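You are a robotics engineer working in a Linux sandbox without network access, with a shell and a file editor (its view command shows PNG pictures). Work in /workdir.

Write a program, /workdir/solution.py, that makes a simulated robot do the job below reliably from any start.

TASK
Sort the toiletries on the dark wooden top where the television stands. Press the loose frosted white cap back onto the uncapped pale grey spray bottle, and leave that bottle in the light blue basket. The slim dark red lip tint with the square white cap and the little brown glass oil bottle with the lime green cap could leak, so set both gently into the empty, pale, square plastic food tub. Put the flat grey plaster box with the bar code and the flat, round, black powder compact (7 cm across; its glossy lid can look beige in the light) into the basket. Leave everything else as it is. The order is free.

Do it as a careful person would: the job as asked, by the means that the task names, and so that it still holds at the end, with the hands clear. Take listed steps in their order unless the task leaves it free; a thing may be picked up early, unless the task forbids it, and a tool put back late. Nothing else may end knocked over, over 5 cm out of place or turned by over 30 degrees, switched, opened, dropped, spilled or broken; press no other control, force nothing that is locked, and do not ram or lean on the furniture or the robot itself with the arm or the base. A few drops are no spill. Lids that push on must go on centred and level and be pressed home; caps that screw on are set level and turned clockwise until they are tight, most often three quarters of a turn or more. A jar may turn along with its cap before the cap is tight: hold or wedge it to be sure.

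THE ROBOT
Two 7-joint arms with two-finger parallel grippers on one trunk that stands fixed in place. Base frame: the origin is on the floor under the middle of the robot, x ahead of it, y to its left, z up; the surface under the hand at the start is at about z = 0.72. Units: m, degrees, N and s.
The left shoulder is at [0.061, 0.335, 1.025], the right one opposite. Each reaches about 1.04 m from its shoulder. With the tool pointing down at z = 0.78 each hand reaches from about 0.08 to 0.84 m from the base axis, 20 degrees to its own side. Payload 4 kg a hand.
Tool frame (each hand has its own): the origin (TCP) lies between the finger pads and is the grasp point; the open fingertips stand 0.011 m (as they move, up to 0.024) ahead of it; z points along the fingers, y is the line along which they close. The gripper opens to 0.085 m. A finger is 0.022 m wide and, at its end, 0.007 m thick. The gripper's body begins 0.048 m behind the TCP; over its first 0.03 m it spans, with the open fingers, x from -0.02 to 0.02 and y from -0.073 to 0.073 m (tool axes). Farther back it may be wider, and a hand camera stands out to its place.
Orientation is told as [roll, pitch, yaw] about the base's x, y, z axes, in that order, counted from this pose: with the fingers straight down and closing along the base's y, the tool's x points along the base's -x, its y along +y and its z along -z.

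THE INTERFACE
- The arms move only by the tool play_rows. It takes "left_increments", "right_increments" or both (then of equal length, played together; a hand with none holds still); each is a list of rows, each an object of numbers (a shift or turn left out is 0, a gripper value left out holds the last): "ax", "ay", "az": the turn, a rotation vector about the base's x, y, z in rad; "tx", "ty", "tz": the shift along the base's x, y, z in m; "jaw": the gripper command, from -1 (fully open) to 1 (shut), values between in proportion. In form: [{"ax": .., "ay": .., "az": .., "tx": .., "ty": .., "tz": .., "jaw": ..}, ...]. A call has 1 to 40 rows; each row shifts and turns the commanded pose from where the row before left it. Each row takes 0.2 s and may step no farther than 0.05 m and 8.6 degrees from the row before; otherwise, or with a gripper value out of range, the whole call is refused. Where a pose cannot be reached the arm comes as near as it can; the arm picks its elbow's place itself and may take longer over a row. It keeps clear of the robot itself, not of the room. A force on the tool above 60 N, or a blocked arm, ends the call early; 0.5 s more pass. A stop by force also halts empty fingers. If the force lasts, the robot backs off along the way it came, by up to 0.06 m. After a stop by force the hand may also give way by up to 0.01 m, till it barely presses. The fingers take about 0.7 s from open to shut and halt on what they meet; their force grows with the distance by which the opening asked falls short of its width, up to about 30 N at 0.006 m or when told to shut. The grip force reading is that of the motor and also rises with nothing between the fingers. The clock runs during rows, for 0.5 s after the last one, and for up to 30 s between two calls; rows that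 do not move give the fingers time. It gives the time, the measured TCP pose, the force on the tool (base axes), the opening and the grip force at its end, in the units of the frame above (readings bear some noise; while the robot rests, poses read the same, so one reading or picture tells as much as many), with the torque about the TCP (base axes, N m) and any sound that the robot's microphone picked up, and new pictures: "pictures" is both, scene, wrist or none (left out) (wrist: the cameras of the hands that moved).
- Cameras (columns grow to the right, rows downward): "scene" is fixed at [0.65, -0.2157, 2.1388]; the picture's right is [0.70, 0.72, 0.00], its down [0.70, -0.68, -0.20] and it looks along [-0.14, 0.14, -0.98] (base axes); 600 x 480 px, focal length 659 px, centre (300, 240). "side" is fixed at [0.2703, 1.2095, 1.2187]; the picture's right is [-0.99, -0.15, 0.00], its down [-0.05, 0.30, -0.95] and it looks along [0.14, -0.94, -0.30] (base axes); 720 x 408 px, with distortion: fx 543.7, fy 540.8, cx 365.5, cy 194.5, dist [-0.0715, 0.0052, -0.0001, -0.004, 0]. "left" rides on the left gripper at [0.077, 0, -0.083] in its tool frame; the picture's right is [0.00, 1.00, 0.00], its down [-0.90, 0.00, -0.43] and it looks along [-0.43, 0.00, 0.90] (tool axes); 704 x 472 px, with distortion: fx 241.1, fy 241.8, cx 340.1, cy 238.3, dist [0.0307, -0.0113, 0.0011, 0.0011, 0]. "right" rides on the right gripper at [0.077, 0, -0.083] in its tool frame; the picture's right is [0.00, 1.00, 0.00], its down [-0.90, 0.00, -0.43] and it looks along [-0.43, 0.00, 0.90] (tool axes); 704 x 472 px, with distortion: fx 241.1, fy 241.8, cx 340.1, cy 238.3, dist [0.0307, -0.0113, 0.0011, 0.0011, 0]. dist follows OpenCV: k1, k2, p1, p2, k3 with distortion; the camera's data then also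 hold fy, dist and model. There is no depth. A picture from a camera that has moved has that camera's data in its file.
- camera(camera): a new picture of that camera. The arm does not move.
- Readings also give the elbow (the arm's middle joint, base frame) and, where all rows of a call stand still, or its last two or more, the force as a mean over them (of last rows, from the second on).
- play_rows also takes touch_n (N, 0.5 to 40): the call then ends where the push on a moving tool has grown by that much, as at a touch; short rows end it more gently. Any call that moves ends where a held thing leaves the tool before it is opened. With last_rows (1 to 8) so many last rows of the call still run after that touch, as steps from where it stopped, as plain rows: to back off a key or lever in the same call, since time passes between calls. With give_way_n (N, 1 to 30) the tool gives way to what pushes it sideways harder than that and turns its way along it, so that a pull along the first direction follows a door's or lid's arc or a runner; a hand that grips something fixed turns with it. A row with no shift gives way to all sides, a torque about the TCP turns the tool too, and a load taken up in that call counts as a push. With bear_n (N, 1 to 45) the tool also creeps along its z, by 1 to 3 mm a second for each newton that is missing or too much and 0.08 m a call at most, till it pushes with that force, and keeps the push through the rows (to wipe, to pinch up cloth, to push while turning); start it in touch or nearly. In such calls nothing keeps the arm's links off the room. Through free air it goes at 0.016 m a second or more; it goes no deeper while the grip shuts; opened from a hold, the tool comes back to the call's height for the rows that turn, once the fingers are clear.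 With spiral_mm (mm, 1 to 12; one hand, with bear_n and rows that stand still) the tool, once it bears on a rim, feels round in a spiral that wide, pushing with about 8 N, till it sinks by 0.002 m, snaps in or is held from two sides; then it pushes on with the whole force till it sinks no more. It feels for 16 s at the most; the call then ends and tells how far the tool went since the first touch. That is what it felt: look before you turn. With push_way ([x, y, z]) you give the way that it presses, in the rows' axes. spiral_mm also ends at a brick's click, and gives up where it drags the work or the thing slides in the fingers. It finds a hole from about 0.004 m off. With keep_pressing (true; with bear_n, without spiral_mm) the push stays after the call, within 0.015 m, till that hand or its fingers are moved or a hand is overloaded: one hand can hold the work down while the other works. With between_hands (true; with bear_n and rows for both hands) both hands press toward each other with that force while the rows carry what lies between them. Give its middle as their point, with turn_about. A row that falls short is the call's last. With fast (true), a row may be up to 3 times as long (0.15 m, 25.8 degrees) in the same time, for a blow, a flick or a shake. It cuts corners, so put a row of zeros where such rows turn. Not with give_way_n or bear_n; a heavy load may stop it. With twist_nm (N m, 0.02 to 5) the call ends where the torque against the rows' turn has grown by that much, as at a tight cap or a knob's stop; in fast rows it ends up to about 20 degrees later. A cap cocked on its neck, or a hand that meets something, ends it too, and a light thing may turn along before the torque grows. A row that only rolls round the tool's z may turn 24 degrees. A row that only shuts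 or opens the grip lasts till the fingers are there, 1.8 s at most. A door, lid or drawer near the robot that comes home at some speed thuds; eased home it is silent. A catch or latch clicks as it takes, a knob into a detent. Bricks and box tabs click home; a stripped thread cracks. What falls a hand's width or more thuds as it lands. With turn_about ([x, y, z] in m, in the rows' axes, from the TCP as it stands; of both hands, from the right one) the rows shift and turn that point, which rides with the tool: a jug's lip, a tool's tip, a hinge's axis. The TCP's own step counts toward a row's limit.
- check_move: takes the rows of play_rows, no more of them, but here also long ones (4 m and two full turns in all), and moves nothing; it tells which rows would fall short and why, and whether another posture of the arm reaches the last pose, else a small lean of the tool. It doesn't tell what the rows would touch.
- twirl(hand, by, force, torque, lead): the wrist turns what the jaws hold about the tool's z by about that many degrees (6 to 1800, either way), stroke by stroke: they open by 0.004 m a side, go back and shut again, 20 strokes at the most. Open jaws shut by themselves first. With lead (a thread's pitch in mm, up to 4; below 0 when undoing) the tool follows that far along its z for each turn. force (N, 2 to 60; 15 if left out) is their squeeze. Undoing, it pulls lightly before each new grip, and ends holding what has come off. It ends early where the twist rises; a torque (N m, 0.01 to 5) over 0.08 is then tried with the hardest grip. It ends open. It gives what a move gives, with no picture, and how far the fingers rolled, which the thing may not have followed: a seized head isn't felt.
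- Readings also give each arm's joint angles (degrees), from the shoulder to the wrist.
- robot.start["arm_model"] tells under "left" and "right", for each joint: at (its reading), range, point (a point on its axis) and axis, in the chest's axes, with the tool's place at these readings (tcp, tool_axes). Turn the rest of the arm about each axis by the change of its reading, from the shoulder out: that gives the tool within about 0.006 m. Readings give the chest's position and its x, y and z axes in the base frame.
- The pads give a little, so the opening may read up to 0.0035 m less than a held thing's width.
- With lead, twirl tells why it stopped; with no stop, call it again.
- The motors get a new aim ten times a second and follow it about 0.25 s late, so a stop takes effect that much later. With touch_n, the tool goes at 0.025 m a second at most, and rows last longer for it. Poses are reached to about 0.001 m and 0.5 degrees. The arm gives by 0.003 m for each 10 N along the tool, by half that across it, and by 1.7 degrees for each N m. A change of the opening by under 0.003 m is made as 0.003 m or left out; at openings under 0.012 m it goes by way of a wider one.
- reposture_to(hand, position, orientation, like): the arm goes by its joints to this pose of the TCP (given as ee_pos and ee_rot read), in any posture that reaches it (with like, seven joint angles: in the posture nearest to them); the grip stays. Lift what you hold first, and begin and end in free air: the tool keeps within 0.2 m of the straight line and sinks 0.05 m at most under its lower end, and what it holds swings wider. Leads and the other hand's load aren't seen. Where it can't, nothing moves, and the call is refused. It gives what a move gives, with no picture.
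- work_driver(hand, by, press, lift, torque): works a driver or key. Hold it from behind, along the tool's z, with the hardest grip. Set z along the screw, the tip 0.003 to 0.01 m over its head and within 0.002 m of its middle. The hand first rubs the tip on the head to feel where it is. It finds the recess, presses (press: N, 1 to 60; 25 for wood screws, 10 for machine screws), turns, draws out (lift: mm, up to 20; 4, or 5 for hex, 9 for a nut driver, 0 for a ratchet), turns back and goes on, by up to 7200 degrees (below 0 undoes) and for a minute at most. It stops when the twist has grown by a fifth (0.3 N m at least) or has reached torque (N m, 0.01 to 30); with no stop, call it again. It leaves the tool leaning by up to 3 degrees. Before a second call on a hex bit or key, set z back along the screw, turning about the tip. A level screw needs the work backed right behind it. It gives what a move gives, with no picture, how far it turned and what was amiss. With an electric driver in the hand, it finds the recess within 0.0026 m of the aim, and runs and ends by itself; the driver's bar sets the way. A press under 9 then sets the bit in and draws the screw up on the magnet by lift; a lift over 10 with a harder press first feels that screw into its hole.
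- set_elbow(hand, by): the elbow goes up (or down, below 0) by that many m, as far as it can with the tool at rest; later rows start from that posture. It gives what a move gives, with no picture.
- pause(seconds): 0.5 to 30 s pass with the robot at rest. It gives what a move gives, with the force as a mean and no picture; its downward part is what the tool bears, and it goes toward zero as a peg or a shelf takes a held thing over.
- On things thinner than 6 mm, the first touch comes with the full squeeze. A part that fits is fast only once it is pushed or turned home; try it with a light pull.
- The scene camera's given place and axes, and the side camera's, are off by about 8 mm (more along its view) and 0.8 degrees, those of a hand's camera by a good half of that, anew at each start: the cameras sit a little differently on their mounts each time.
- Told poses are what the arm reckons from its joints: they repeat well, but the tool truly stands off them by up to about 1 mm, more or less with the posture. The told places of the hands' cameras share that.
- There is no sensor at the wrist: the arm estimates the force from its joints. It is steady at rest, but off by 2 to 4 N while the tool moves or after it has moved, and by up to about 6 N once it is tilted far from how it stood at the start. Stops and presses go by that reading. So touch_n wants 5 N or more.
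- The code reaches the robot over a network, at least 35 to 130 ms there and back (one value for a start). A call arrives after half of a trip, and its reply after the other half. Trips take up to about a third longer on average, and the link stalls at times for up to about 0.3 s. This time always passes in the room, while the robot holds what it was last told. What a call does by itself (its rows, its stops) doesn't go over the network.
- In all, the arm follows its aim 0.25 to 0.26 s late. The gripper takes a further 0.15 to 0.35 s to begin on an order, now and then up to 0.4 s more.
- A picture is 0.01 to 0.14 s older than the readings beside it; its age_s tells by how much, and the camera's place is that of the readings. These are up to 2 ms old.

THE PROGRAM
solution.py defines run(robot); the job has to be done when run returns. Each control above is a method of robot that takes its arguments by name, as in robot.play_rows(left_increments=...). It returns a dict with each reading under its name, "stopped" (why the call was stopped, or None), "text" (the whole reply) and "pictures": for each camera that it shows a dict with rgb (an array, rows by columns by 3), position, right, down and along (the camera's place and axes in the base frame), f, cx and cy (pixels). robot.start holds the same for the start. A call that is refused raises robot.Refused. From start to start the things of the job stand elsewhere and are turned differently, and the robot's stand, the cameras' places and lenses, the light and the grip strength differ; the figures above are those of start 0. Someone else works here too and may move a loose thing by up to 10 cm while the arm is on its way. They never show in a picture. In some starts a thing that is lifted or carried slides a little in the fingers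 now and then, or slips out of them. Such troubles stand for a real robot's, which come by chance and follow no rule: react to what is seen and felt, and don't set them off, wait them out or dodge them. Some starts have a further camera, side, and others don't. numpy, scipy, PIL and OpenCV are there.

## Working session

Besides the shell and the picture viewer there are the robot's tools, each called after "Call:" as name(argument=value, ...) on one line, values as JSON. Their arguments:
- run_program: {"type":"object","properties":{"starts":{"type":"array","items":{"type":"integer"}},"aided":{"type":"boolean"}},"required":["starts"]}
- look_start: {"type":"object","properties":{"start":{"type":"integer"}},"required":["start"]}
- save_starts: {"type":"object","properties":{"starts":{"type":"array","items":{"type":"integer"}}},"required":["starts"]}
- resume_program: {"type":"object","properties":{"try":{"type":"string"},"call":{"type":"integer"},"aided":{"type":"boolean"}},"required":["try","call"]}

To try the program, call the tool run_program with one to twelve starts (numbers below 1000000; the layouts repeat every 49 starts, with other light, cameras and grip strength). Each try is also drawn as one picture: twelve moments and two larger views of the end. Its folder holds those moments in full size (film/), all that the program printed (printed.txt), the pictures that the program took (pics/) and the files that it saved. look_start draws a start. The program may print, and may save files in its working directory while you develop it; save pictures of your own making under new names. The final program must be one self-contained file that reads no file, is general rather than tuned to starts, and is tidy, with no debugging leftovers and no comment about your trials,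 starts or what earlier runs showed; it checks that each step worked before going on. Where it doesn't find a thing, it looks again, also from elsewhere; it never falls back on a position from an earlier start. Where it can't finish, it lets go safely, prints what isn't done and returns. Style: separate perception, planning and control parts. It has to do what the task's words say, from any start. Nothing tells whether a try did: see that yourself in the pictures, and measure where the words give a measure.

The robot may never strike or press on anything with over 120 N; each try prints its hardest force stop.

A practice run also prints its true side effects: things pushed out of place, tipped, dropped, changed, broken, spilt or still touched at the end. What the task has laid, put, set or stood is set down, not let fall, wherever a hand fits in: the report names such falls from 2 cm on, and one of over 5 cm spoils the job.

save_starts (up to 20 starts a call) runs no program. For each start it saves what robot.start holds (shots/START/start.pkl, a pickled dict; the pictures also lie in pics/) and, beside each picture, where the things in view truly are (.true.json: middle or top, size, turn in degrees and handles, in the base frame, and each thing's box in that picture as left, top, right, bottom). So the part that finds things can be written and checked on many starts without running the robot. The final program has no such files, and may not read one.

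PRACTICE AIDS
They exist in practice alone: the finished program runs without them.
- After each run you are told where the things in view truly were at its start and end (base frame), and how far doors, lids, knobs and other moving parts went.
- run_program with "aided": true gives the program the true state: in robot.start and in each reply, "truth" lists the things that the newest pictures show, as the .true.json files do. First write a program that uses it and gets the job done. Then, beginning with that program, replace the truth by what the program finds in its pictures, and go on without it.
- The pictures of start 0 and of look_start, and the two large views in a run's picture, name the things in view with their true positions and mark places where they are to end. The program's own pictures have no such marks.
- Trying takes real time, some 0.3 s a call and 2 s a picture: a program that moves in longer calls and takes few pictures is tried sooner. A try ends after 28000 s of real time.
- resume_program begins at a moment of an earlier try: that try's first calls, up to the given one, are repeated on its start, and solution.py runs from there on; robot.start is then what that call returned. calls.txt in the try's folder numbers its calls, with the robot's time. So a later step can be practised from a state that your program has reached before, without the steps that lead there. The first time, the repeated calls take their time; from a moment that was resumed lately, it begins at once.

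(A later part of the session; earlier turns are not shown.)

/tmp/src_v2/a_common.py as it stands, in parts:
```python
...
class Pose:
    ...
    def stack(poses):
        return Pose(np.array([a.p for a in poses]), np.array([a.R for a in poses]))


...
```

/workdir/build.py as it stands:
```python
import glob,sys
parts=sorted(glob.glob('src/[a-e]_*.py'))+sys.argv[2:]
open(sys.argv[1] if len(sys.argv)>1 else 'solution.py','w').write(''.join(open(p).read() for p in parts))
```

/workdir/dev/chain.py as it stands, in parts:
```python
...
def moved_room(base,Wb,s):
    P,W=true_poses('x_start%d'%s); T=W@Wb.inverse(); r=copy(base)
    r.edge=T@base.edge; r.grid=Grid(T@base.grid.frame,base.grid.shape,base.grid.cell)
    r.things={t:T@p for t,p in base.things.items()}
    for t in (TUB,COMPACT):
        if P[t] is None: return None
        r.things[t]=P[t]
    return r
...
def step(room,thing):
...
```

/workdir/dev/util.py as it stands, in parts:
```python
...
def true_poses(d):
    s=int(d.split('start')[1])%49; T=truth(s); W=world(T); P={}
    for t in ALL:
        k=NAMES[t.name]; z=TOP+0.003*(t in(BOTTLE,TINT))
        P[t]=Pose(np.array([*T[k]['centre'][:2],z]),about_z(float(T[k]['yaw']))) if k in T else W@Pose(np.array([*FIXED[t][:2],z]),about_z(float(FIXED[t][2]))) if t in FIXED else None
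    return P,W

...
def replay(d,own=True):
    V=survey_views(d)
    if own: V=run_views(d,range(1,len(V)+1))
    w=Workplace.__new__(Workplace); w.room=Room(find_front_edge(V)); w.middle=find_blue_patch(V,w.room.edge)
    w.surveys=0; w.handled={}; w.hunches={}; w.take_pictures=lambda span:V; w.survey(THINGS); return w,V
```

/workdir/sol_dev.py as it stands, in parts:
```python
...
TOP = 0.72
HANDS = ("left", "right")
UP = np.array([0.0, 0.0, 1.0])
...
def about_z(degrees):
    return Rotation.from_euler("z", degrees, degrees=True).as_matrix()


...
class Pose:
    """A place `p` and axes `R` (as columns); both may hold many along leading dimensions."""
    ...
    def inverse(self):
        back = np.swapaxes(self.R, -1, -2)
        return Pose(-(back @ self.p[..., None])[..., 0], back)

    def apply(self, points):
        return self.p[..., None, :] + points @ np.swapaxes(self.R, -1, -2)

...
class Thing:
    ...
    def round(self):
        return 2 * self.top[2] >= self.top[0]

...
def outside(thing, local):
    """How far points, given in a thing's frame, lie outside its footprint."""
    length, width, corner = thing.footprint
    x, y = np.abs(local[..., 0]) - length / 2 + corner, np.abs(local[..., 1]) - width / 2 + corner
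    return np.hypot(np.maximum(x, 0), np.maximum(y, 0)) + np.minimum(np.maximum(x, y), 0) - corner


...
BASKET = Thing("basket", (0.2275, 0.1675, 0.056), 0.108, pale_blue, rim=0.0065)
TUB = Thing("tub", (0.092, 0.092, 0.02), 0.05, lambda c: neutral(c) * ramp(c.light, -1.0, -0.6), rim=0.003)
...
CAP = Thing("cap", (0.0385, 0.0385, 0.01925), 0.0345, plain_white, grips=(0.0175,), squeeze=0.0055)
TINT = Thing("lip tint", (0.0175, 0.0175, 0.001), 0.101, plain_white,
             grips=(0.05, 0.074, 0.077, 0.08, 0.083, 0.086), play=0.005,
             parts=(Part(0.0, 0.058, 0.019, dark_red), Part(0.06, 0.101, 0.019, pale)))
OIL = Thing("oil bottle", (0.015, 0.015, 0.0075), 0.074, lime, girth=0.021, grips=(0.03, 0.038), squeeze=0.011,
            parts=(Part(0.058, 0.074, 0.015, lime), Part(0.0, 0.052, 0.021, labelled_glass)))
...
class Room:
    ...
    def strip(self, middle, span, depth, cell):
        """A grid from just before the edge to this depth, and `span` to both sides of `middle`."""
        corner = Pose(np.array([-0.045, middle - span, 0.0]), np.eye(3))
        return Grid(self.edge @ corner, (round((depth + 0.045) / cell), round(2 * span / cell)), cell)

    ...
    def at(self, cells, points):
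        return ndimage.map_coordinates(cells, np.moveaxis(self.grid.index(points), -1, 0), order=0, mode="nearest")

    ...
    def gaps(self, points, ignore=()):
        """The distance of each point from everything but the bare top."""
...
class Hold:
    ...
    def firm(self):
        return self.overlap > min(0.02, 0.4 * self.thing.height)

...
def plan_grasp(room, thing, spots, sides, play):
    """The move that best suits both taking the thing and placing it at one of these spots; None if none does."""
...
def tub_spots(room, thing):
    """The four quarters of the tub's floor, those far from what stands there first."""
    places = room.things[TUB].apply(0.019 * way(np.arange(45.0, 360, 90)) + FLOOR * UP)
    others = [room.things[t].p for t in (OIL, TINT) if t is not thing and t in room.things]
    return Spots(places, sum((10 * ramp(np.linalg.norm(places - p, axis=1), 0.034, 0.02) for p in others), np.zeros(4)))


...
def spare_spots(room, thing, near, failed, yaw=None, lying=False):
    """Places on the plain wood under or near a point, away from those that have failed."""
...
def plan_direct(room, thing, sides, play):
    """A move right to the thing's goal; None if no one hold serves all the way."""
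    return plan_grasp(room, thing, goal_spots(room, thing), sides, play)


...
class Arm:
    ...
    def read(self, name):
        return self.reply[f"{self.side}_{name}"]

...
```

```bash
cd /workdir; sed -i 's/return self.overlap > min(0.02, 0.4 \* self.thing.height)/return self.overlap > min(0.016, 0.4 * self.thing.height)/' src/c_planning.py; python build.py sol_dev.py; cat > dev/tmp.py <<'E'
from dev.util import *
from dev.chain import moved_room, step
d='runs/044_start20'; w,V=replay(d); room=w.room; Wb=true_poses(d)[1]
P=room.things[TINT]; B=room.things[BASKET]; P=Pose(P.p,B.R@about_z(-52.))
g=np.stack(np.meshgrid(np.arange(-0.06,0.06,0.001),np.arange(-0.06,0.06,0.001)),-1); pts=P.apply(np.dstack([g,np.zeros(g.shape[:2])]).reshape(-1,3))
H=room.at(room.relief,pts).reshape(g.shape[:2]); O=outside(BASKET,(pts-B.p)@B.R).reshape(g.shape[:2])
for j in range(116,0,-6): print('%4d'%(j-60),' '.join(('  #' if -0.0065<O[j,i]<0 and H[j,i]<0.73 else '%3d'%min(999,(H[j,i]-P.p[2])*1000)) for i in range(0,120,4)))
print((B.inverse()@room.things[TINT]).yaw)
r=moved_room(room,Wb,9); print([step(r,t) for t in (CAP,OIL)]); print(r.things[TUB].p, r.things[OIL].p, r.things[TINT].p)
for play in (0.005,0.0035):
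    print(plan_direct(r,TINT,HANDS,play) is not None, plan_grasp(r,TINT,spare_spots(r,TINT,(r.things[TINT].p+r.things[TUB].p)/2,[]),HANDS,play) is not None)
print(r.gaps(tub_spots(r,TINT).places+0.06*UP,(TINT,)))
E
python -m dev.tmp
```

```text
  56  -3  -3  -3  -3  -3  -3   0   5  -3   0   0   2   0   5   2  -3  -3  -3   0  -3  -3  -3   2   2   0  -3  -3  -3  -3  -3
  50  -3  -3  -3  -3  -3   0   0   8  -3  -3   0   5   5   5  -3  -3  -3  -3   0   2  -3   0  -3   0   0   0  -3  -3  -3  -3
  44  -3  -3  -3  -3   0   0  14  11   2   0   2   2   2  -3  -3  -3  -3   2   2   5   5   5   5  -3   0   0   0  -3  -3  -3
  38  -3  -3  -3   0   0   0   0  -3   0   2   2  -3  -3  -3  -3  -3   2   2   2   5   5   2   0   0   2   0  -3  -3  -3  -3
  32  -3  -3  -3   2   0   0   0   0   0   0   2  -3  -3  -3  -3  -3  -3  -3  -3  -3  -3   0   0   0   0   0  -3  -3  -3  -3
  26  -3  -3  -3  -3  -3   0   0   0  -3  -3  -3  -3  -3   #   #   #   #   #   #  -3  -3  -3  -3  -3   0  -3  -3  -3  -3   0
  20  -3  -3  -3  -3  -3  -3  -3  -3  -3   #   #   #   #   #  -3  -3  -3  -3   #   #   #   #   #  -3  -3  -3  -3  -3   0   0
  14  -3  -3  -3  -3  -3  -3  -3   #   #   #  -3  -3  -3  -3  -3  -3  -3  -3  -3  -3  -3  -3   #   #   #  -3  -3  -3   0   0
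   8  -3  -3  -3  -3  -3   #   #   #  -3  -3  -3  -3  -3  -3  -3  -3  -3  -3  -3  -3  -3  -3  -3  -3   #   #   #  -3  -3  -3
   2  -3  -3  -3  -3   #   #  -3  -3  -3  -3  -3  -3  -3  -3  -3  -3  -3  -3  -3  -3  80  80  80  -3  -3  -3   #   #   #  -3
  -4  -3  -3  -3   #   #  -3  -3  -3  -3  -3  -3  -3  -3  -3  -3  -3  -3  -3  -3  -3  80  80  80  80  80  -3  -3  -3   #   #
 -10  -3  -3   #   #  -3  -3  -3  -3  -3  56  -3  -3  -3  -3  -3  -3  -3  -3  -3  -3  83  80  83  83  -3  77  -3  -3  -3  -3
 -16  -3   #   #  -3  -3  -3  59  59  59  71  71  77  80  -3  89  -3  89  -3  86  86  83  83  86  80  80  80 119 119  -3  -3
 -22   #  -3  -3  -3  -3  -3  -3  71  74  74  77  80  89  89  89  89  89  92  92  92  89  89  89  86  83  80  80 119  80  80
 -28  -3  -3  -3  -3  -3  -3  71  71  71  77  71  80  86  89  89  92  92  92  92  95  95  89  95  86  86  83  83  74  80  80
 -34  -3  -3  -3  -3  -3  -3  77  77  71  68  71  71  80  86  92  92  92  92  95  98  98  95  95  95  95  89  92  83  83  77
 -40  -3  89  89  -3  -3  -3  77  71  -3  74  -3  38  74  77  89  92  92  98  98  95  95  98  95  95  92  92  89  86  83  80
 -46 107  -3  89  -3  -3  83  80  80  77  77  74  74  74  80  86  92  92  98  98  98  98  98  95  95  95  92  95  89  86  74
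 -52 107 107  44  44  86  86  86  86  83  80  80  74  74  83  86  89  89  89  95  95  95  95  98  95  92  89  89  89  86  86
 -58 110 113  68  95  80  95  92  92  89  92  89  83  92  83  86  86  83  86  86  89  92  98  98  95  92  89  86  86  83  80
-51.979952145730316
['r8/520/17', 'l-20/688/43']
[0.755 0.265 0.72 ] [0.76149838 0.24714584 0.723     ] [0.56906038 0.09732434 0.723     ]
False True
False True
[ 0.0275      0.01637006 -0.0105      0.01637006]
```

```bash
cd /workdir; cat > dev/tmp.py <<'E'
from dev.util import *
from dev.chain import moved_room, step
d='runs/044_start20'; w,V=replay(d); room=w.room; Wb=true_poses(d)[1]
r=moved_room(room,Wb,9); print([step(r,t) for t in (CAP,OIL)])
try: print(step(copy(r),TINT))
except Trouble as t: print(t)
r=moved_room(room,Wb,9); [step(r,t) for t in (CAP,OIL)]
T=r.things[TUB]
for y in np.arange(0.09,-0.091,-0.012): print(' '.join('%3d'%min(999,1000*(r.at(r.relief,T.apply(np.array([[x,y,0.]])))[0]-TOP)) for x in np.arange(-0.09,0.091,0.009)))
print(((T.inverse()@r.things[OIL]).p*1000).round())
E
python -m dev.tmp; cp sol_dev.py /tmp/sol_dev_new.py; cp /tmp/solution_v3_final.py sol_dev.py; python -m dev.tmp | head -2; cp /tmp/sol_dev_new.py sol_dev.py
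```

```text
['r8/520/17', 'l-20/688/43']
no way to take and place the lip tint
  6   3   0  18  12   0   3   0   0   0   0   0   0   0   0   0   0   0   0   0   0
  6   6   9   9   0  15   9   9   6   0   0   0   0   0   0   0   0   0   0   0   0
  6   0   0   0   0   0   0   0   0   0  12   6   9   3   0   0   0   0   0   0   0
  0   0   0   6   0   0   0   0   0   0   0   0   0   0   9  68   9   3   0   0   0
  3   0   3   0   3   3   0   0   0   0   0   0   0   0   0   0   0   0   9   9   6
  3   0   0   0   0   0   0   0   0   0   0   0   0   3   0   0   0   0   0   0   0
  0   6   0   0   0   0   0   0   0   3  18   0   0   0   0   0   0   0   0   0   0
  3   3   0   0   0   0   0   0   6   6   0  12   0   0   0   0   0   0   0   0   6
  3   0   0   0   0   0   0   0   0   0   0   0   3   0   0   0   0   0   0   0   6
  0   0   0   0   0   6   0   0   0   0   0   0   0   9   0   0   0   3   6   6   6
  0   0   0   0   0   0   0   0   0   0   0   0   0   3   0   0   0   3   6   3   0
  3   0   0   0   0   0   0   0   0   0   0   0   0   0   0   0   0   3   3   3   9
  0   0   3   0   0   0   0   0   0   0   0   0   0   0   0   0   0   0   3   6   0
  6   6   3   3   6   0   0   0   0   0   0   0   0   0   0   0   0   3   0   0   0
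  6   0   0   0   6   0   0   0   0   0   0   0   0   0   3   0   0   0   0   0   0
  6   3   6   0   9   0   3   0   0   0   0   0   0   0   0   6   0   0   3   0   0
[-13. -13.   3.]
['r8/520/17', 'l-20/688/43']
no way to take and place the lip tint
```

```bash
cd /workdir; (python -m dev.chain runs/045_start2485 CAP,OIL,TINT,COMPACT,PLASTERS > /tmp/o1.txt) & python -m dev.chain runs/032_start1011 CAP,OIL,TINT,COMPACT,PLASTERS > /tmp/o2.txt; wait; python - <<'E'
import re
for f in ('/tmp/o1.txt','/tmp/o2.txt'):
    L=open(f).read().strip().split('\n'); print(f,len(L))
    print(' '.join(l.split()[0]+':'+('S' if 'STOP' in l else '')+re.sub(r'/\d+/','/',re.sub(r'STOP\[.*\]','',l).split()[3]) for l in L))
    for l in L:
        if 'STOP' in l or '!!' in l: print('  ',l)
    print('compact',sorted({int(re.sub(r'STOP\[.*\]','',l).split()[4].split('/')[-1]) for l in L}),'plasters',sorted({int(re.sub(r'STOP\[.*\]','',l).split()[5].split('/')[-1]) for l in L}))
E
```

```text
/tmp/o1.txt 49
0:l0/27 1:l0/27 2:l31/25 3:l24/25 4:l24/25 5:l8/27 6:l24/25 7:l24/25 8:l24/25 9:l8/27 10:l24/25 11:l24/25 12:l16/27 13:l31/25 14:l24/25 15:l31/25 16:l24/25 17:l31/25 18:l31/25 19:l38/22 20:Sl31/25 21:l38/25 22:l8/27 23:l31/25 24:l16/27 25:l31/25 26:l24/25 27:l16/27 28:l31/25 29:l31/25 30:l31/25 31:Sl24/49 32:Sl45/48 33:l31/25 34:Sl38/25 35:l8/27 36:l38/25 37:l24/25 38:Sl31/20 39:l31/25 40:l24/25 41:l38/25 42:l24/25 43:l38/25 44:l38/22 45:l31/25 46:l0/27 47:l31/25 48:l24/25
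   20 r0/658/17 l38/707/34 STOP[r31 o25 /0.717 [0.77 0.18] bare 0.039]l31/699/25 l31/693/10 r-20/703/13 6s
   31 r0/658/17 l38/707/34 STOP[r31 o25 /0.700 [0.76 0.17] bare 0.036]l24/711/49 l16/686/12 r-20/703/13 6s
   32 l0/671/17 l38/720/34 STOP[l8 o27 /0.661 [0.73 0.18] bare 0.066]l45/717/48 l8/687/14 r-20/604/13 12s
   34 r0/658/17 l38/707/34 STOP[r31 o25 /0.715 [0.79 0.16] bare 0.069]l38/711/25 l16/668/12 r-20/703/13 6s
   38 r0/614/17 l38/700/34 STOP[l16 o27 /0.716 [0.81 0.15] bare 0.087]l31/727/20 l16/673/12 r-20/655/13 7s
compact [10, 11, 12, 14, 16] plasters [13, 15, 16]
/tmp/o2.txt 49
0:l0/27 1:l0/27 2:l31/25 3:l24/24 4:l24/24 5:l8/27 6:l24/25 7:l16/27 8:l16/27 9:l8/27 10:l24/24 11:l16/27 12:l16/27 13:l24/24 14:l16/27 15:l31/25 16:l16/27 17:l38/25 18:l31/25 19:l38/22 20:Sl31/25 21:l38/22 22:l8/27 23:l38/25 24:l16/27 25:l31/25 26:l24/24 27:l16/27 28:l31/25 29:l31/25 30:l38/25 31:Sl24/49 32:Sl45/24 33:l31/25 34:Sl38/25 35:l8/26 36:l38/22 37:l24/24 38:l31/25 39:l38/25 40:l16/27 41:l31/24 42:l24/24 43:l38/25 44:l38/25 45:l31/25 46:l0/27 47:l31/25 48:l24/24
   20 r0/657/17 l38/707/34 STOP[r31 o25 /0.717 [0.77 0.18] bare 0.039]l31/699/25 l31/692/10 l8/651/15 6s
   31 r0/657/17 l38/707/34 STOP[r31 o25 /0.700 [0.76 0.17] bare 0.036]l24/711/49 l24/662/11 l8/651/15 6s
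   32 l0/669/17 l38/720/34 STOP[l8 o27 /0.656 [0.73 0.18] bare 0.063]l45/718/24 l16/646/12 r-20/608/13 11s
   34 r0/657/17 l38/707/34 STOP[r31 o25 /0.715 [0.79 0.16] bare 0.045]l38/711/25 l16/689/12 l8/651/15 7s
compact [10, 11, 12, 14, 16] plasters [13, 15, 16]
```

```bash
cd /workdir; python build.py solution.py dev/debug.py; cat dev/summ.py | head -40
```

```text
import sys,glob,re
for d in sorted(glob.glob(sys.argv[1])):
    L=open(d+'/log.txt').read().split('\n')
    hand=[l.split('err')[1].replace(' ','').replace('tilt','t').replace('seen',' s') for l in L if 'in hand' in l and (abs(float(l.split('[')[1].split(']')[0].split(',')[2]))>3 or int(l.split('tilt')[1].split()[0])>3)]
    print(d[5:],'direct' if not any('hooked' in l for l in L) else 'hook',hand,[l[6:60] for l in L if ('False' in l and ('confirm' in l or 'locate' in l) and not ('err' in l and 'tilt 0' not in l))],[l.split("(")[1][:40] for l in L if 'heap' in l and '(' in l])
```

Call:
run_program(starts=[70041,73532,73521,73538,73500,73511,73528,73544], aided=true)

```text
start 70041: the program ran to its end; ended at 316 s after 331 calls; force stops 0; side effects: none; picture: runs/052_start70041/film.png
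truly, at the start (base frame, m): face mist bottle middle [0.623, -0.056, 0.779], turned -15.0 degrees; food box middle [0.914, 0.25, 0.745], turned 17.0 degrees; hair oil bottle middle [0.905, 0.113, 0.755], turned -135.0 degrees; powder compact middle [0.805, 0.146, 0.725], turned -81.0 degrees; plastic basket middle [0.667, 0.016, 0.774], turned -148.0 degrees; plaster box middle [0.432, -0.165, 0.729], turned -85.0 degrees; face mist bottle button middle [0.623, -0.056, 0.848], slid to -0.0 (shut 0.0, open 0.005); television middle [0.715, -0.241, 0.925], turned -135.0 degrees; day cream tube middle [0.603, 0.029, 0.78], turned 116.0 degrees; body scrub tube middle [0.607, -0.012, 0.782], turned 144.0 degrees; pill box lid middle [0.477, -0.16, 0.732], turned to -0.0 degrees (shut 0.0, open 105.0); face wash tube middle [0.631, 0.048, 0.782], turned 95.0 degrees; pill box middle [0.478, -0.161, 0.724], turned -157.0 degrees; face mist bottle cap middle [0.587, -0.148, 0.738], turned -135.0 degrees; lip tint cap middle [0.71, 0.098, 0.803], turned -110.0 degrees; paper slip middle [0.523, -0.122, 0.72], its own corners [[0.533, -0.072, 0.72], [0.476, -0.138, 0.72], [0.513, -0.171, 0.72], [0.571, -0.105, 0.72]], 100% lying open
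truly, at the end (base frame, m): face mist bottle middle [0.624, -0.056, 0.779], turned -15.0 degrees; lip tint middle [0.904, 0.233, 0.757], turned 170.0 degrees; food box middle [0.914, 0.25, 0.745], turned 17.0 degrees; hair oil bottle middle [0.923, 0.267, 0.758], turned -64.0 degrees; powder compact middle [0.707, -0.007, 0.8], turned -70.0 degrees; plastic basket middle [0.667, 0.016, 0.774], turned -148.0 degrees; plaster box middle [0.717, -0.014, 0.819], turned -148.0 degrees; battery pack middle [0.471, -0.248, 0.728], turned -131.0 degrees; coat button middle [0.445, -0.333, 0.722], turned -135.0 degrees; day cream tube middle [0.603, 0.029, 0.78], turned 116.0 degrees; finger ring middle [0.471, -0.319, 0.723], turned -135.0 degrees; pill box lid middle [0.477, -0.16, 0.732], turned to -0.0 degrees (shut 0.0, open 105.0); earbud case lid middle [0.455, -0.39, 0.738], turned to -0.0 degrees (shut 0.0, open 105.0); pill box middle [0.478, -0.161, 0.724], turned -157.0 degrees; balm jar lid middle [0.502, -0.358, 0.744], turned -135.0 degrees; hair pin middle [0.496, -0.291, 0.723], turned -139.0 degrees
truly, parts that move: face mist bottle button slides from 0 (shut) to 5 (open) mm: -0 at the start, -0 to -0 on the way, -0 at the end; pill box lid turns from 0 (shut) to 105 (open) degrees: -0 at the start, -0 to -0 on the way, -0 at the end; earbud case lid turns from 0 (shut) to 105 (open) degrees: -0 at the start, -0 to -0 on the way, -0 at the end; powder compact lid turns from 0 (shut) to 110 (open) degrees: -0 at the start, -0 to -0 on the way, -0 at the end; television power button slides from 0 (shut) to 2 (open) mm: -0 at the start, -0 to -0 on the way, -0 at the end; floss box lid turns from 0 (shut) to 105 (open) degrees: -0 at the start, -0 to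 -0 on the way, -0 at the end
The bottle is capped and all four things are in their containers.
t=316 hooks T []

start 73532: the program ran to its end; ended at 327 s after 309 calls; force stops 0; side effects: none; picture: runs/052_start73532/film.png
truly, at the start (base frame, m): face mist bottle middle [0.517, -0.091, 0.779], turned -15.0 degrees; lip tint middle [0.604, 0.062, 0.757], turned -110.0 degrees; food box middle [0.972, 0.245, 0.745], turned 63.0 degrees; hair oil bottle middle [0.799, 0.078, 0.755], turned -135.0 degrees; powder compact middle [0.778, 0.187, 0.725], turned -172.0 degrees; plastic basket middle [0.561, -0.019, 0.774], turned -148.0 degrees; plaster box middle [0.326, -0.201, 0.729], turned -85.0 degrees; face mist bottle button middle [0.517, -0.091, 0.848], slid to -0.0 (shut 0.0, open 0.005); television middle [0.609, -0.277, 0.925], turned -135.0 degrees; lip tint cap middle [0.604, 0.062, 0.803], turned -110.0 degrees; face wash tube middle [0.525, 0.012, 0.782], turned 95.0 degrees; day cream tube middle [0.497, -0.006, 0.78], turned 116.0 degrees; body scrub tube middle [0.5, -0.048, 0.782], turned 144.0 degrees; baby shoe middle [0.574, -0.036, 0.774]; face mist bottle cap middle [0.481, -0.184, 0.738], turned -135.0 degrees; day cream tube cap middle [0.497, -0.006, 0.732], turned 116.0 degrees
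truly, at the end (base frame, m): face mist bottle middle [0.518, -0.091, 0.779], turned -15.0 degrees; lip tint middle [0.978, 0.228, 0.757], turned 160.0 degrees; food box middle [0.972, 0.245, 0.745], turned 63.0 degrees; hair oil bottle middle [0.966, 0.263, 0.758], turned -90.0 degrees; powder compact middle [0.603, -0.041, 0.8], turned 123.0 degrees; plastic basket middle [0.561, -0.019, 0.774], turned -148.0 degrees; plaster box middle [0.616, -0.045, 0.819], turned 34.0 degrees; face mist bottle button middle [0.518, -0.091, 0.848], slid to -0.0 (shut 0.0, open 0.005); face mist bottle cap middle [0.518, -0.091, 0.843], turned -69.0 degrees; body scrub tube middle [0.501, -0.048, 0.782], turned 144.0 degrees; day cream tube middle [0.497, -0.006, 0.78], turned 116.0 degrees; pill box lid middle [0.371, -0.196, 0.732], turned to -0.0 degrees (shut 0.0, open 105.0); pill box middle [0.372, -0.196, 0.724], turned -157.0 degrees; paper slip middle [0.417, -0.157, 0.72], its own corners [[0.427, -0.107, 0.72], [0.369, -0.174, 0.72], [0.407, -0.206, 0.72], [0.465, -0.14, 0.72]], 100% lying open; television middle [0.609, -0.277, 0.925], turned -135.0 degrees; face wash tube middle [0.525, 0.012, 0.782], turned 95.0 degrees
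truly, parts that move: face mist bottle button slides from 0 (shut) to 5 (open) mm: -0 at the start, -0 to -0 on the way, -0 at the end; pill box lid turns from 0 (shut) to 105 (open) degrees: -0 at the start, -0 to -0 on the way, -0 at the end; powder compact lid turns from 0 (shut) to 110 (open) degrees: -0 at the start, -0 to -0 on the way, -0 at the end; television power button slides from 0 (shut) to 2 (open) mm: -0 at the start, -0 to -0 on the way, -0 at the end; floss box lid turns from 0 (shut) to 105 (open) degrees: -0 at the start, -0 to -0 on the way, -0 at the end; earbud case lid turns from 0 (shut) to 105 (open) degrees: -0 at the start, -0 to -0 on the way, -0 at the end
The bottle is capped and all four things are in their containers.
t=327 hooks T []

start 73521: the program ran to its end; ended at 323 s after 324 calls; force stops 0; side effects: none; picture: runs/052_start73521/film.png
truly, at the start (base frame, m): face mist bottle middle [0.517, -0.091, 0.779], turned -15.0 degrees; lip tint middle [0.604, 0.062, 0.757], turned -110.0 degrees; food box middle [0.95, 0.207, 0.745], turned -110.0 degrees; hair oil bottle middle [0.799, 0.078, 0.755], turned -135.0 degrees; powder compact middle [0.718, 0.095, 0.725], turned 15.0 degrees; plastic basket middle [0.561, -0.019, 0.774], turned -148.0 degrees; plaster box middle [0.326, -0.201, 0.729], turned -85.0 degrees; television middle [0.609, -0.277, 0.925], turned -135.0 degrees; face mist bottle button middle [0.517, -0.091, 0.848], slid to -0.0 (shut 0.0, open 0.005); lip tint cap middle [0.604, 0.062, 0.803], turned -110.0 degrees; face wash tube middle [0.525, 0.012, 0.782], turned 95.0 degrees; day cream tube middle [0.497, -0.006, 0.78], turned 116.0 degrees; body scrub tube middle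 [0.5, -0.048, 0.782], turned 144.0 degrees; face mist bottle cap middle [0.481, -0.184, 0.738], turned -135.0 degrees; baby shoe middle [0.574, -0.036, 0.774]; day cream tube cap middle [0.497, -0.006, 0.732], turned 116.0 degrees
truly, at the end (base frame, m): face mist bottle middle [0.517, -0.092, 0.779], turned -15.0 degrees; lip tint middle [0.968, 0.215, 0.757], turned 170.0 degrees; food box middle [0.95, 0.207, 0.745], turned -110.0 degrees; hair oil bottle middle [0.933, 0.198, 0.758], turned -89.0 degrees; powder compact middle [0.615, -0.033, 0.8], turned -29.0 degrees; plastic basket middle [0.561, -0.019, 0.774], turned -148.0 degrees; plaster box middle [0.621, -0.041, 0.82], turned 35.0 degrees; face mist bottle button middle [0.517, -0.092, 0.848], slid to -0.0 (shut 0.0, open 0.005); face mist bottle cap middle [0.517, -0.092, 0.843], turned -89.0 degrees; body scrub tube middle [0.5, -0.048, 0.782], turned 144.0 degrees; day cream tube middle [0.497, -0.006, 0.78], turned 116.0 degrees; pill box lid middle [0.371, -0.196, 0.732], turned to -0.0 degrees (shut 0.0, open 105.0); pill box middle [0.372, -0.196, 0.724], turned -157.0 degrees; paper slip middle [0.417, -0.157, 0.72], its own corners [[0.427, -0.107, 0.72], [0.369, -0.174, 0.72], [0.407, -0.206, 0.72], [0.465, -0.14, 0.72]], 100% lying open; television middle [0.609, -0.277, 0.925], turned -135.0 degrees; face wash tube middle [0.525, 0.012, 0.782], turned 95.0 degrees
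truly, parts that move: face mist bottle button slides from 0 (shut) to 5 (open) mm: -0 at the start, -0 to -0 on the way, -0 at the end; pill box lid turns from 0 (shut) to 105 (open) degrees: -0 at the start, -0 to -0 on the way, -0 at the end; powder compact lid turns from 0 (shut) to 110 (open) degrees: -0 at the start, -0 to -0 on the way, -0 at the end; television power button slides from 0 (shut) to 2 (open) mm: -0 at the start, -0 to -0 on the way, -0 at the end; floss box lid turns from 0 (shut) to 105 (open) degrees: -0 at the start, -0 to -0 on the way, -0 at the end; earbud case lid turns from 0 (shut) to 105 (open) degrees: -0 at the start, -0 to -0 on the way, -0 at the end
The bottle is capped and all four things are in their containers.
t=323 hooks T []

start 73538: the program ran to its end; ended at 297 s after 295 calls; force stops 0; side effects: none; picture: runs/052_start73538/film.png
truly, at the start (base frame, m): face mist bottle middle [0.588, -0.092, 0.779], turned -15.0 degrees; lip tint middle [0.675, 0.062, 0.757], turned -110.0 degrees; food box middle [0.936, 0.231, 0.745], turned -166.0 degrees; hair oil bottle middle [0.87, 0.078, 0.755], turned -135.0 degrees; powder compact middle [0.756, 0.144, 0.725], turned -35.0 degrees; plastic basket middle [0.632, -0.019, 0.774], turned -148.0 degrees; plaster box middle [0.397, -0.201, 0.729], turned -85.0 degrees; face mist bottle button middle [0.588, -0.092, 0.848], slid to -0.0 (shut 0.0, open 0.005); television middle [0.68, -0.277, 0.925], turned -135.0 degrees; body scrub tube middle [0.571, -0.048, 0.782], turned 144.0 degrees; lip tint cap middle [0.675, 0.062, 0.803], turned -110.0 degrees; day cream tube middle [0.568, -0.006, 0.78], turned 116.0 degrees; pill box lid middle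 [0.442, -0.196, 0.732], turned to -0.0 degrees (shut 0.0, open 105.0); face mist bottle cap middle [0.552, -0.184, 0.738], turned -135.0 degrees; face wash tube middle [0.596, 0.012, 0.782], turned 95.0 degrees; pill box middle [0.442, -0.196, 0.724], turned -157.0 degrees
truly, at the end (base frame, m): face mist bottle middle [0.588, -0.092, 0.779], turned -15.0 degrees; lip tint middle [0.925, 0.216, 0.757], turned 180.0 degrees; food box middle [0.936, 0.231, 0.745], turned -166.0 degrees; hair oil bottle middle [0.946, 0.247, 0.758], turned -59.0 degrees; powder compact middle [0.695, -0.027, 0.797], turned -75.0 degrees; plastic basket middle [0.632, -0.019, 0.774], turned -148.0 degrees; plaster box middle [0.688, -0.044, 0.813], turned 33.0 degrees; face mist bottle button middle [0.588, -0.092, 0.848], slid to -0.0 (shut 0.0, open 0.005); face mist bottle cap middle [0.588, -0.092, 0.843], turned 31.0 degrees; pill box lid middle [0.442, -0.196, 0.732], turned to -0.0 degrees (shut 0.0, open 105.0); pill box middle [0.442, -0.196, 0.724], turned -157.0 degrees; paper slip middle [0.488, -0.157, 0.72], its own corners [[0.498, -0.107, 0.72], [0.44, -0.174, 0.72], [0.478, -0.207, 0.72], [0.536, -0.14, 0.72]], 100% lying open; body scrub tube middle [0.571, -0.048, 0.782], turned 144.0 degrees; television middle [0.68, -0.277, 0.925], turned -135.0 degrees; battery pack middle [0.436, -0.283, 0.728], turned -131.0 degrees; eraser middle [0.498, -0.264, 0.724], turned -130.0 degrees
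truly, parts that move: face mist bottle button slides from 0 (shut) to 5 (open) mm: -0 at the start, -0 to -0 on the way, -0 at the end; pill box lid turns from 0 (shut) to 105 (open) degrees: -0 at the start, -0 to -0 on the way, -0 at the end; powder compact lid turns from 0 (shut) to 110 (open) degrees: -0 at the start, -0 to -0 on the way, -0 at the end; television power button slides from 0 (shut) to 2 (open) mm: -0 at the start, -0 to -0 on the way, -0 at the end; floss box lid turns from 0 (shut) to 105 (open) degrees: -0 at the start, -0 to -0 on the way, -0 at the end; earbud case lid turns from 0 (shut) to 105 (open) degrees: -0 at the start, -0 to -0 on the way, -0 at the end
The bottle is capped and all four things are in their containers.
t=297 hooks T []

start 73500: the program ran to its end; ended at 419 s after 366 calls; force stops 0; side effects: none; picture: runs/052_start73500/film.png
truly, at the start (base frame, m): face mist bottle middle [0.48, -0.199, 0.779], turned 30.0 degrees; lip tint middle [0.433, -0.029, 0.757], turned -65.0 degrees; food box middle [0.574, 0.371, 0.745], turned 168.0 degrees; hair oil bottle middle [0.56, 0.12, 0.755], turned -90.0 degrees; powder compact middle [0.475, 0.087, 0.725], turned -103.0 degrees; plastic basket middle [0.46, -0.117, 0.774], turned -103.0 degrees; plaster box middle [0.422, -0.412, 0.729], turned -40.0 degrees; face mist bottle button middle [0.48, -0.199, 0.848], slid to -0.0 (shut 0.0, open 0.005); body scrub tube middle [0.438, -0.18, 0.782], turned -171.0 degrees; day cream tube middle [0.406, -0.153, 0.78], turned 161.0 degrees; face wash tube middle [0.412, -0.12, 0.782], turned 140.0 degrees; television middle [0.676, -0.265, 0.925], turned -90.0 degrees; lip tint cap middle [0.433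, -0.029, 0.803], turned -65.0 degrees; baby shoe middle [0.482, -0.12, 0.774]; baby shoe middle [0.491, -0.062, 0.774]; face mask box middle [0.481, -0.129, 0.74], turned -103.0 degrees
truly, at the end (base frame, m): face mist bottle middle [0.481, -0.199, 0.779], turned 30.0 degrees; lip tint middle [0.59, 0.38, 0.757], turned 70.0 degrees; food box middle [0.574, 0.371, 0.745], turned 168.0 degrees; hair oil bottle middle [0.558, 0.36, 0.758], turned -120.0 degrees; powder compact middle [0.507, -0.095, 0.8], turned 116.0 degrees; plastic basket middle [0.46, -0.117, 0.774], turned -103.0 degrees; plaster box middle [0.516, -0.106, 0.82], turned 77.0 degrees; face mist bottle button middle [0.481, -0.199, 0.848], slid to -0.0 (shut 0.0, open 0.005); face mist bottle cap middle [0.481, -0.199, 0.843], turned -92.0 degrees; day cream tube middle [0.406, -0.153, 0.78], turned 161.0 degrees; face wash tube middle [0.412, -0.12, 0.782], turned 140.0 degrees; body scrub tube middle [0.438, -0.18, 0.782], turned -171.0 degrees; powder compact lid middle [0.511, -0.095, 0.809], turned to -0.0 degrees (shut 0.0, open 110.0); baby shoe middle [0.481, -0.119, 0.774]; baby shoe middle [0.491, -0.062, 0.774]; body scrub tube cap middle [0.438, -0.18, 0.732], turned -171.0 degrees
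truly, parts that move: face mist bottle button slides from 0 (shut) to 5 (open) mm: -0 at the start, -0 to -0 on the way, -0 at the end; pill box lid turns from 0 (shut) to 105 (open) degrees: -0 at the start, -0 to -0 on the way, -0 at the end; powder compact lid turns from 0 (shut) to 110 (open) degrees: -0 at the start, -0 to -0 on the way, -0 at the end; television power button slides from 0 (shut) to 2 (open) mm: -0 at the start, -0 to -0 on the way, -0 at the end; floss box lid turns from 0 (shut) to 105 (open) degrees: -0 at the start, -0 to -0 on the way, -0 at the end; earbud case lid turns from 0 (shut) to 105 (open) degrees: -0 at the start, -0 to -0 on the way, -0 at the end
The bottle is capped and all four things are in their containers.
t=419 hooks T ['255.0 !! Trouble the powder compact slipped out of the fingers']

start 73511: the program ran to its end; ended at 295 s after 260 calls; force stops 0; side effects: none; picture: runs/052_start73511/film.png
truly, at the start (base frame, m): face mist bottle middle [0.481, 0.401, 0.779], turned 30.0 degrees; lip tint middle [0.433, 0.571, 0.757], turned -65.0 degrees; food box middle [0.57, 0.879, 0.745], turned -58.0 degrees; hair oil bottle middle [0.56, 0.72, 0.755], turned -90.0 degrees; powder compact middle [0.448, 0.711, 0.725], turned 154.0 degrees; plastic basket middle [0.461, 0.483, 0.774], turned -103.0 degrees; plaster box middle [0.423, 0.188, 0.729], turned -40.0 degrees; face mist bottle button middle [0.481, 0.401, 0.848], slid to -0.0 (shut 0.0, open 0.005); lip tint cap middle [0.433, 0.571, 0.803], turned -65.0 degrees; baby shoe middle [0.482, 0.48, 0.774]; face wash tube middle [0.413, 0.48, 0.782], turned 140.0 degrees; baby shoe middle [0.491, 0.538, 0.774]; body scrub tube middle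 [0.438, 0.42, 0.782], turned -171.0 degrees; day cream tube middle [0.406, 0.447, 0.78], turned 161.0 degrees; television middle [0.677, 0.335, 0.925], turned -90.0 degrees; face mask box middle [0.481, 0.471, 0.74], turned -103.0 degrees
truly, at the end (base frame, m): face mist bottle middle [0.481, 0.401, 0.779], turned 30.0 degrees; lip tint middle [0.589, 0.876, 0.757], turned -170.0 degrees; food box middle [0.57, 0.879, 0.745], turned -58.0 degrees; hair oil bottle middle [0.552, 0.883, 0.758], turned -59.0 degrees; powder compact middle [0.506, 0.502, 0.8], turned 118.0 degrees; plastic basket middle [0.461, 0.483, 0.774], turned -103.0 degrees; plaster box middle [0.513, 0.491, 0.821], turned -108.0 degrees; face mist bottle button middle [0.481, 0.401, 0.848], slid to -0.0 (shut 0.0, open 0.005); face mist bottle cap middle [0.481, 0.401, 0.843], turned -90.0 degrees; face wash tube middle [0.413, 0.48, 0.782], turned 140.0 degrees; powder compact lid middle [0.511, 0.501, 0.809], turned to -0.0 degrees (shut 0.0, open 110.0); day cream tube middle [0.406, 0.447, 0.78], turned 161.0 degrees; body scrub tube middle [0.438, 0.42, 0.782], turned -171.0 degrees; baby shoe middle [0.481, 0.48, 0.774]; baby shoe middle [0.491, 0.538, 0.774]; day cream tube cap middle [0.406, 0.447, 0.732], turned 161.0 degrees
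truly, parts that move: face mist bottle button slides from 0 (shut) to 5 (open) mm: -0 at the start, -0 to -0 on the way, -0 at the end; pill box lid turns from 0 (shut) to 105 (open) degrees: -0 at the start, -0 to -0 on the way, -0 at the end; earbud case lid turns from 0 (shut) to 105 (open) degrees: -0 at the start, -0 to -0 on the way, -0 at the end; floss box lid turns from 0 (shut) to 105 (open) degrees: -0 at the start, -0 to -0 on the way, -0 at the end; powder compact lid turns from 0 (shut) to 110 (open) degrees: -0 at the start, -0 to -0 on the way, -0 at the end; television power button slides from 0 (shut) to 2 (open) mm: -0 at the start, -0 to -0 on the way, -0 at the end
The bottle is capped and all four things are in their containers.
t=294 hooks T []

start 73528: the program ran to its end; ended at 292 s after 299 calls; force stops 0; side effects: none; picture: runs/052_start73528/film.png
truly, at the start (base frame, m): face mist bottle middle [0.588, -0.092, 0.779], turned -15.0 degrees; lip tint middle [0.675, 0.062, 0.757], turned -110.0 degrees; food box middle [0.936, 0.279, 0.745], turned -53.0 degrees; hair oil bottle middle [0.87, 0.078, 0.755], turned -135.0 degrees; powder compact middle [0.764, 0.127, 0.725], turned -135.0 degrees; plastic basket middle [0.632, -0.019, 0.774], turned -148.0 degrees; plaster box middle [0.397, -0.201, 0.729], turned -85.0 degrees; television middle [0.68, -0.277, 0.925], turned -135.0 degrees; face mist bottle button middle [0.588, -0.092, 0.848], slid to -0.0 (shut 0.0, open 0.005); day cream tube middle [0.568, -0.006, 0.78], turned 116.0 degrees; face wash tube middle [0.596, 0.012, 0.782], turned 95.0 degrees; pill box lid middle [0.442, -0.196, 0.732], turned to -0.0 degrees (shut 0.0, open 105.0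); lip tint cap middle [0.675, 0.062, 0.803], turned -110.0 degrees; body scrub tube middle [0.571, -0.048, 0.782], turned 144.0 degrees; pill box middle [0.442, -0.196, 0.724], turned -157.0 degrees; face mist bottle cap middle [0.552, -0.184, 0.738], turned -135.0 degrees
truly, at the end (base frame, m): face mist bottle middle [0.588, -0.091, 0.779], turned -15.0 degrees; lip tint middle [0.939, 0.298, 0.757], turned 170.0 degrees; food box middle [0.936, 0.279, 0.745], turned -53.0 degrees; hair oil bottle middle [0.933, 0.261, 0.758], turned -70.0 degrees; powder compact middle [0.685, -0.033, 0.8], turned -110.0 degrees; plastic basket middle [0.632, -0.019, 0.774], turned -148.0 degrees; plaster box middle [0.679, -0.051, 0.82], turned 32.0 degrees; face mist bottle button middle [0.588, -0.091, 0.848], slid to -0.0 (shut 0.0, open 0.005); face mist bottle cap middle [0.588, -0.091, 0.843], turned 32.0 degrees; pill box lid middle [0.442, -0.196, 0.732], turned to -0.0 degrees (shut 0.0, open 105.0); pill box middle [0.442, -0.196, 0.724], turned -157.0 degrees; paper slip middle [0.488, -0.157, 0.72], its own corners [[0.498, -0.107, 0.72], [0.44, -0.174, 0.72], [0.478, -0.207, 0.72], [0.536, -0.14, 0.72]], 100% lying open; body scrub tube middle [0.571, -0.048, 0.782], turned 144.0 degrees; television middle [0.68, -0.277, 0.925], turned -135.0 degrees; battery pack middle [0.436, -0.283, 0.728], turned -131.0 degrees; eraser middle [0.498, -0.264, 0.724], turned -130.0 degrees
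truly, parts that move: face mist bottle button slides from 0 (shut) to 5 (open) mm: -0 at the start, -0 to -0 on the way, -0 at the end; pill box lid turns from 0 (shut) to 105 (open) degrees: -0 at the start, -0 to -0 on the way, -0 at the end; powder compact lid turns from 0 (shut) to 110 (open) degrees: -0 at the start, -0 to -0 on the way, -0 at the end; television power button slides from 0 (shut) to 2 (open) mm: -0 at the start, -0 to -0 on the way, -0 at the end; floss box lid turns from 0 (shut) to 105 (open) degrees: -0 at the start, -0 to -0 on the way, -0 at the end; earbud case lid turns from 0 (shut) to 105 (open) degrees: -0 at the start, -0 to -0 on the way, -0 at the end
The bottle is capped and all four things are in their containers.
t=292 hooks T []

start 73544: the program ran to its end; ended at 300 s after 300 calls; force stops 0; side effects: none; picture: runs/052_start73544/film.png
truly, at the start (base frame, m): face mist bottle middle [0.553, -0.056, 0.779], turned -15.0 degrees; lip tint middle [0.639, 0.098, 0.757], turned -110.0 degrees; food box middle [0.951, 0.351, 0.745], turned 152.0 degrees; hair oil bottle middle [0.834, 0.113, 0.755], turned -135.0 degrees; powder compact middle [0.742, 0.18, 0.725], turned -135.0 degrees; plastic basket middle [0.596, 0.016, 0.774], turned -148.0 degrees; plaster box middle [0.361, -0.165, 0.729], turned -85.0 degrees; television middle [0.645, -0.241, 0.925], turned -135.0 degrees; face mist bottle button middle [0.553, -0.056, 0.848], slid to -0.0 (shut 0.0, open 0.005); face mist bottle cap middle [0.516, -0.148, 0.738], turned -135.0 degrees; floss box lid middle [0.496, -0.236, 0.733], turned to -0.0 degrees (shut 0.0, open 105.0); body scrub tube middle [0.536, -0.012, 0.782], turned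 144.0 degrees; floss box middle [0.496, -0.236, 0.725], turned -148.0 degrees; eraser middle [0.462, -0.228, 0.724], turned -130.0 degrees; pill box lid middle [0.407, -0.16, 0.732], turned to -0.0 degrees (shut 0.0, open 105.0); paper slip middle [0.453, -0.122, 0.72], its own corners [[0.463, -0.072, 0.72], [0.405, -0.138, 0.72], [0.443, -0.171, 0.72], [0.5, -0.105, 0.72]], 100% lying open
truly, at the end (base frame, m): face mist bottle middle [0.553, -0.056, 0.779], turned -15.0 degrees; lip tint middle [0.932, 0.347, 0.757], turned -170.0 degrees; food box middle [0.951, 0.351, 0.745], turned 152.0 degrees; hair oil bottle middle [0.969, 0.357, 0.758], turned -91.0 degrees; powder compact middle [0.642, -0.003, 0.8], turned -175.0 degrees; plastic basket middle [0.596, 0.016, 0.774], turned -148.0 degrees; plaster box middle [0.645, -0.015, 0.82], turned 32.0 degrees; face mist bottle button middle [0.553, -0.056, 0.848], slid to -0.0 (shut 0.0, open 0.005); face mist bottle cap middle [0.553, -0.056, 0.843], turned -130.0 degrees; pill box lid middle [0.407, -0.16, 0.732], turned to -0.0 degrees (shut 0.0, open 105.0); pill box middle [0.407, -0.161, 0.724], turned -157.0 degrees; body scrub tube middle [0.536, -0.012, 0.782], turned 144.0 degrees; paper slip middle [0.453, -0.122, 0.72], its own corners [[0.463, -0.072, 0.72], [0.405, -0.138, 0.72], [0.443, -0.171, 0.72], [0.5, -0.105, 0.72]], 100% lying open; day cream tube middle [0.533, 0.029, 0.78], turned 116.0 degrees; television middle [0.645, -0.241, 0.925], turned -135.0 degrees; battery pack middle [0.401, -0.248, 0.728], turned -131.0 degrees
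truly, parts that move: face mist bottle button slides from 0 (shut) to 5 (open) mm: -0 at the start, -0 to -0 on the way, -0 at the end; floss box lid turns from 0 (shut) to 105 (open) degrees: -0 at the start, -0 to -0 on the way, -0 at the end; pill box lid turns from 0 (shut) to 105 (open) degrees: -0 at the start, -0 to -0 on the way, -0 at the end; powder compact lid turns from 0 (shut) to 110 (open) degrees: -0 at the start, -0 to -0 on the way, -0 at the end; television power button slides from 0 (shut) to 2 (open) mm: -0 at the start, -0 to -0 on the way, -0 at the end; earbud case lid turns from 0 (shut) to 105 (open) degrees: -0 at the start, -0 to -0 on the way, -0 at the end
The bottle is capped and all four things are in their containers.
t=300 hooks T []
```

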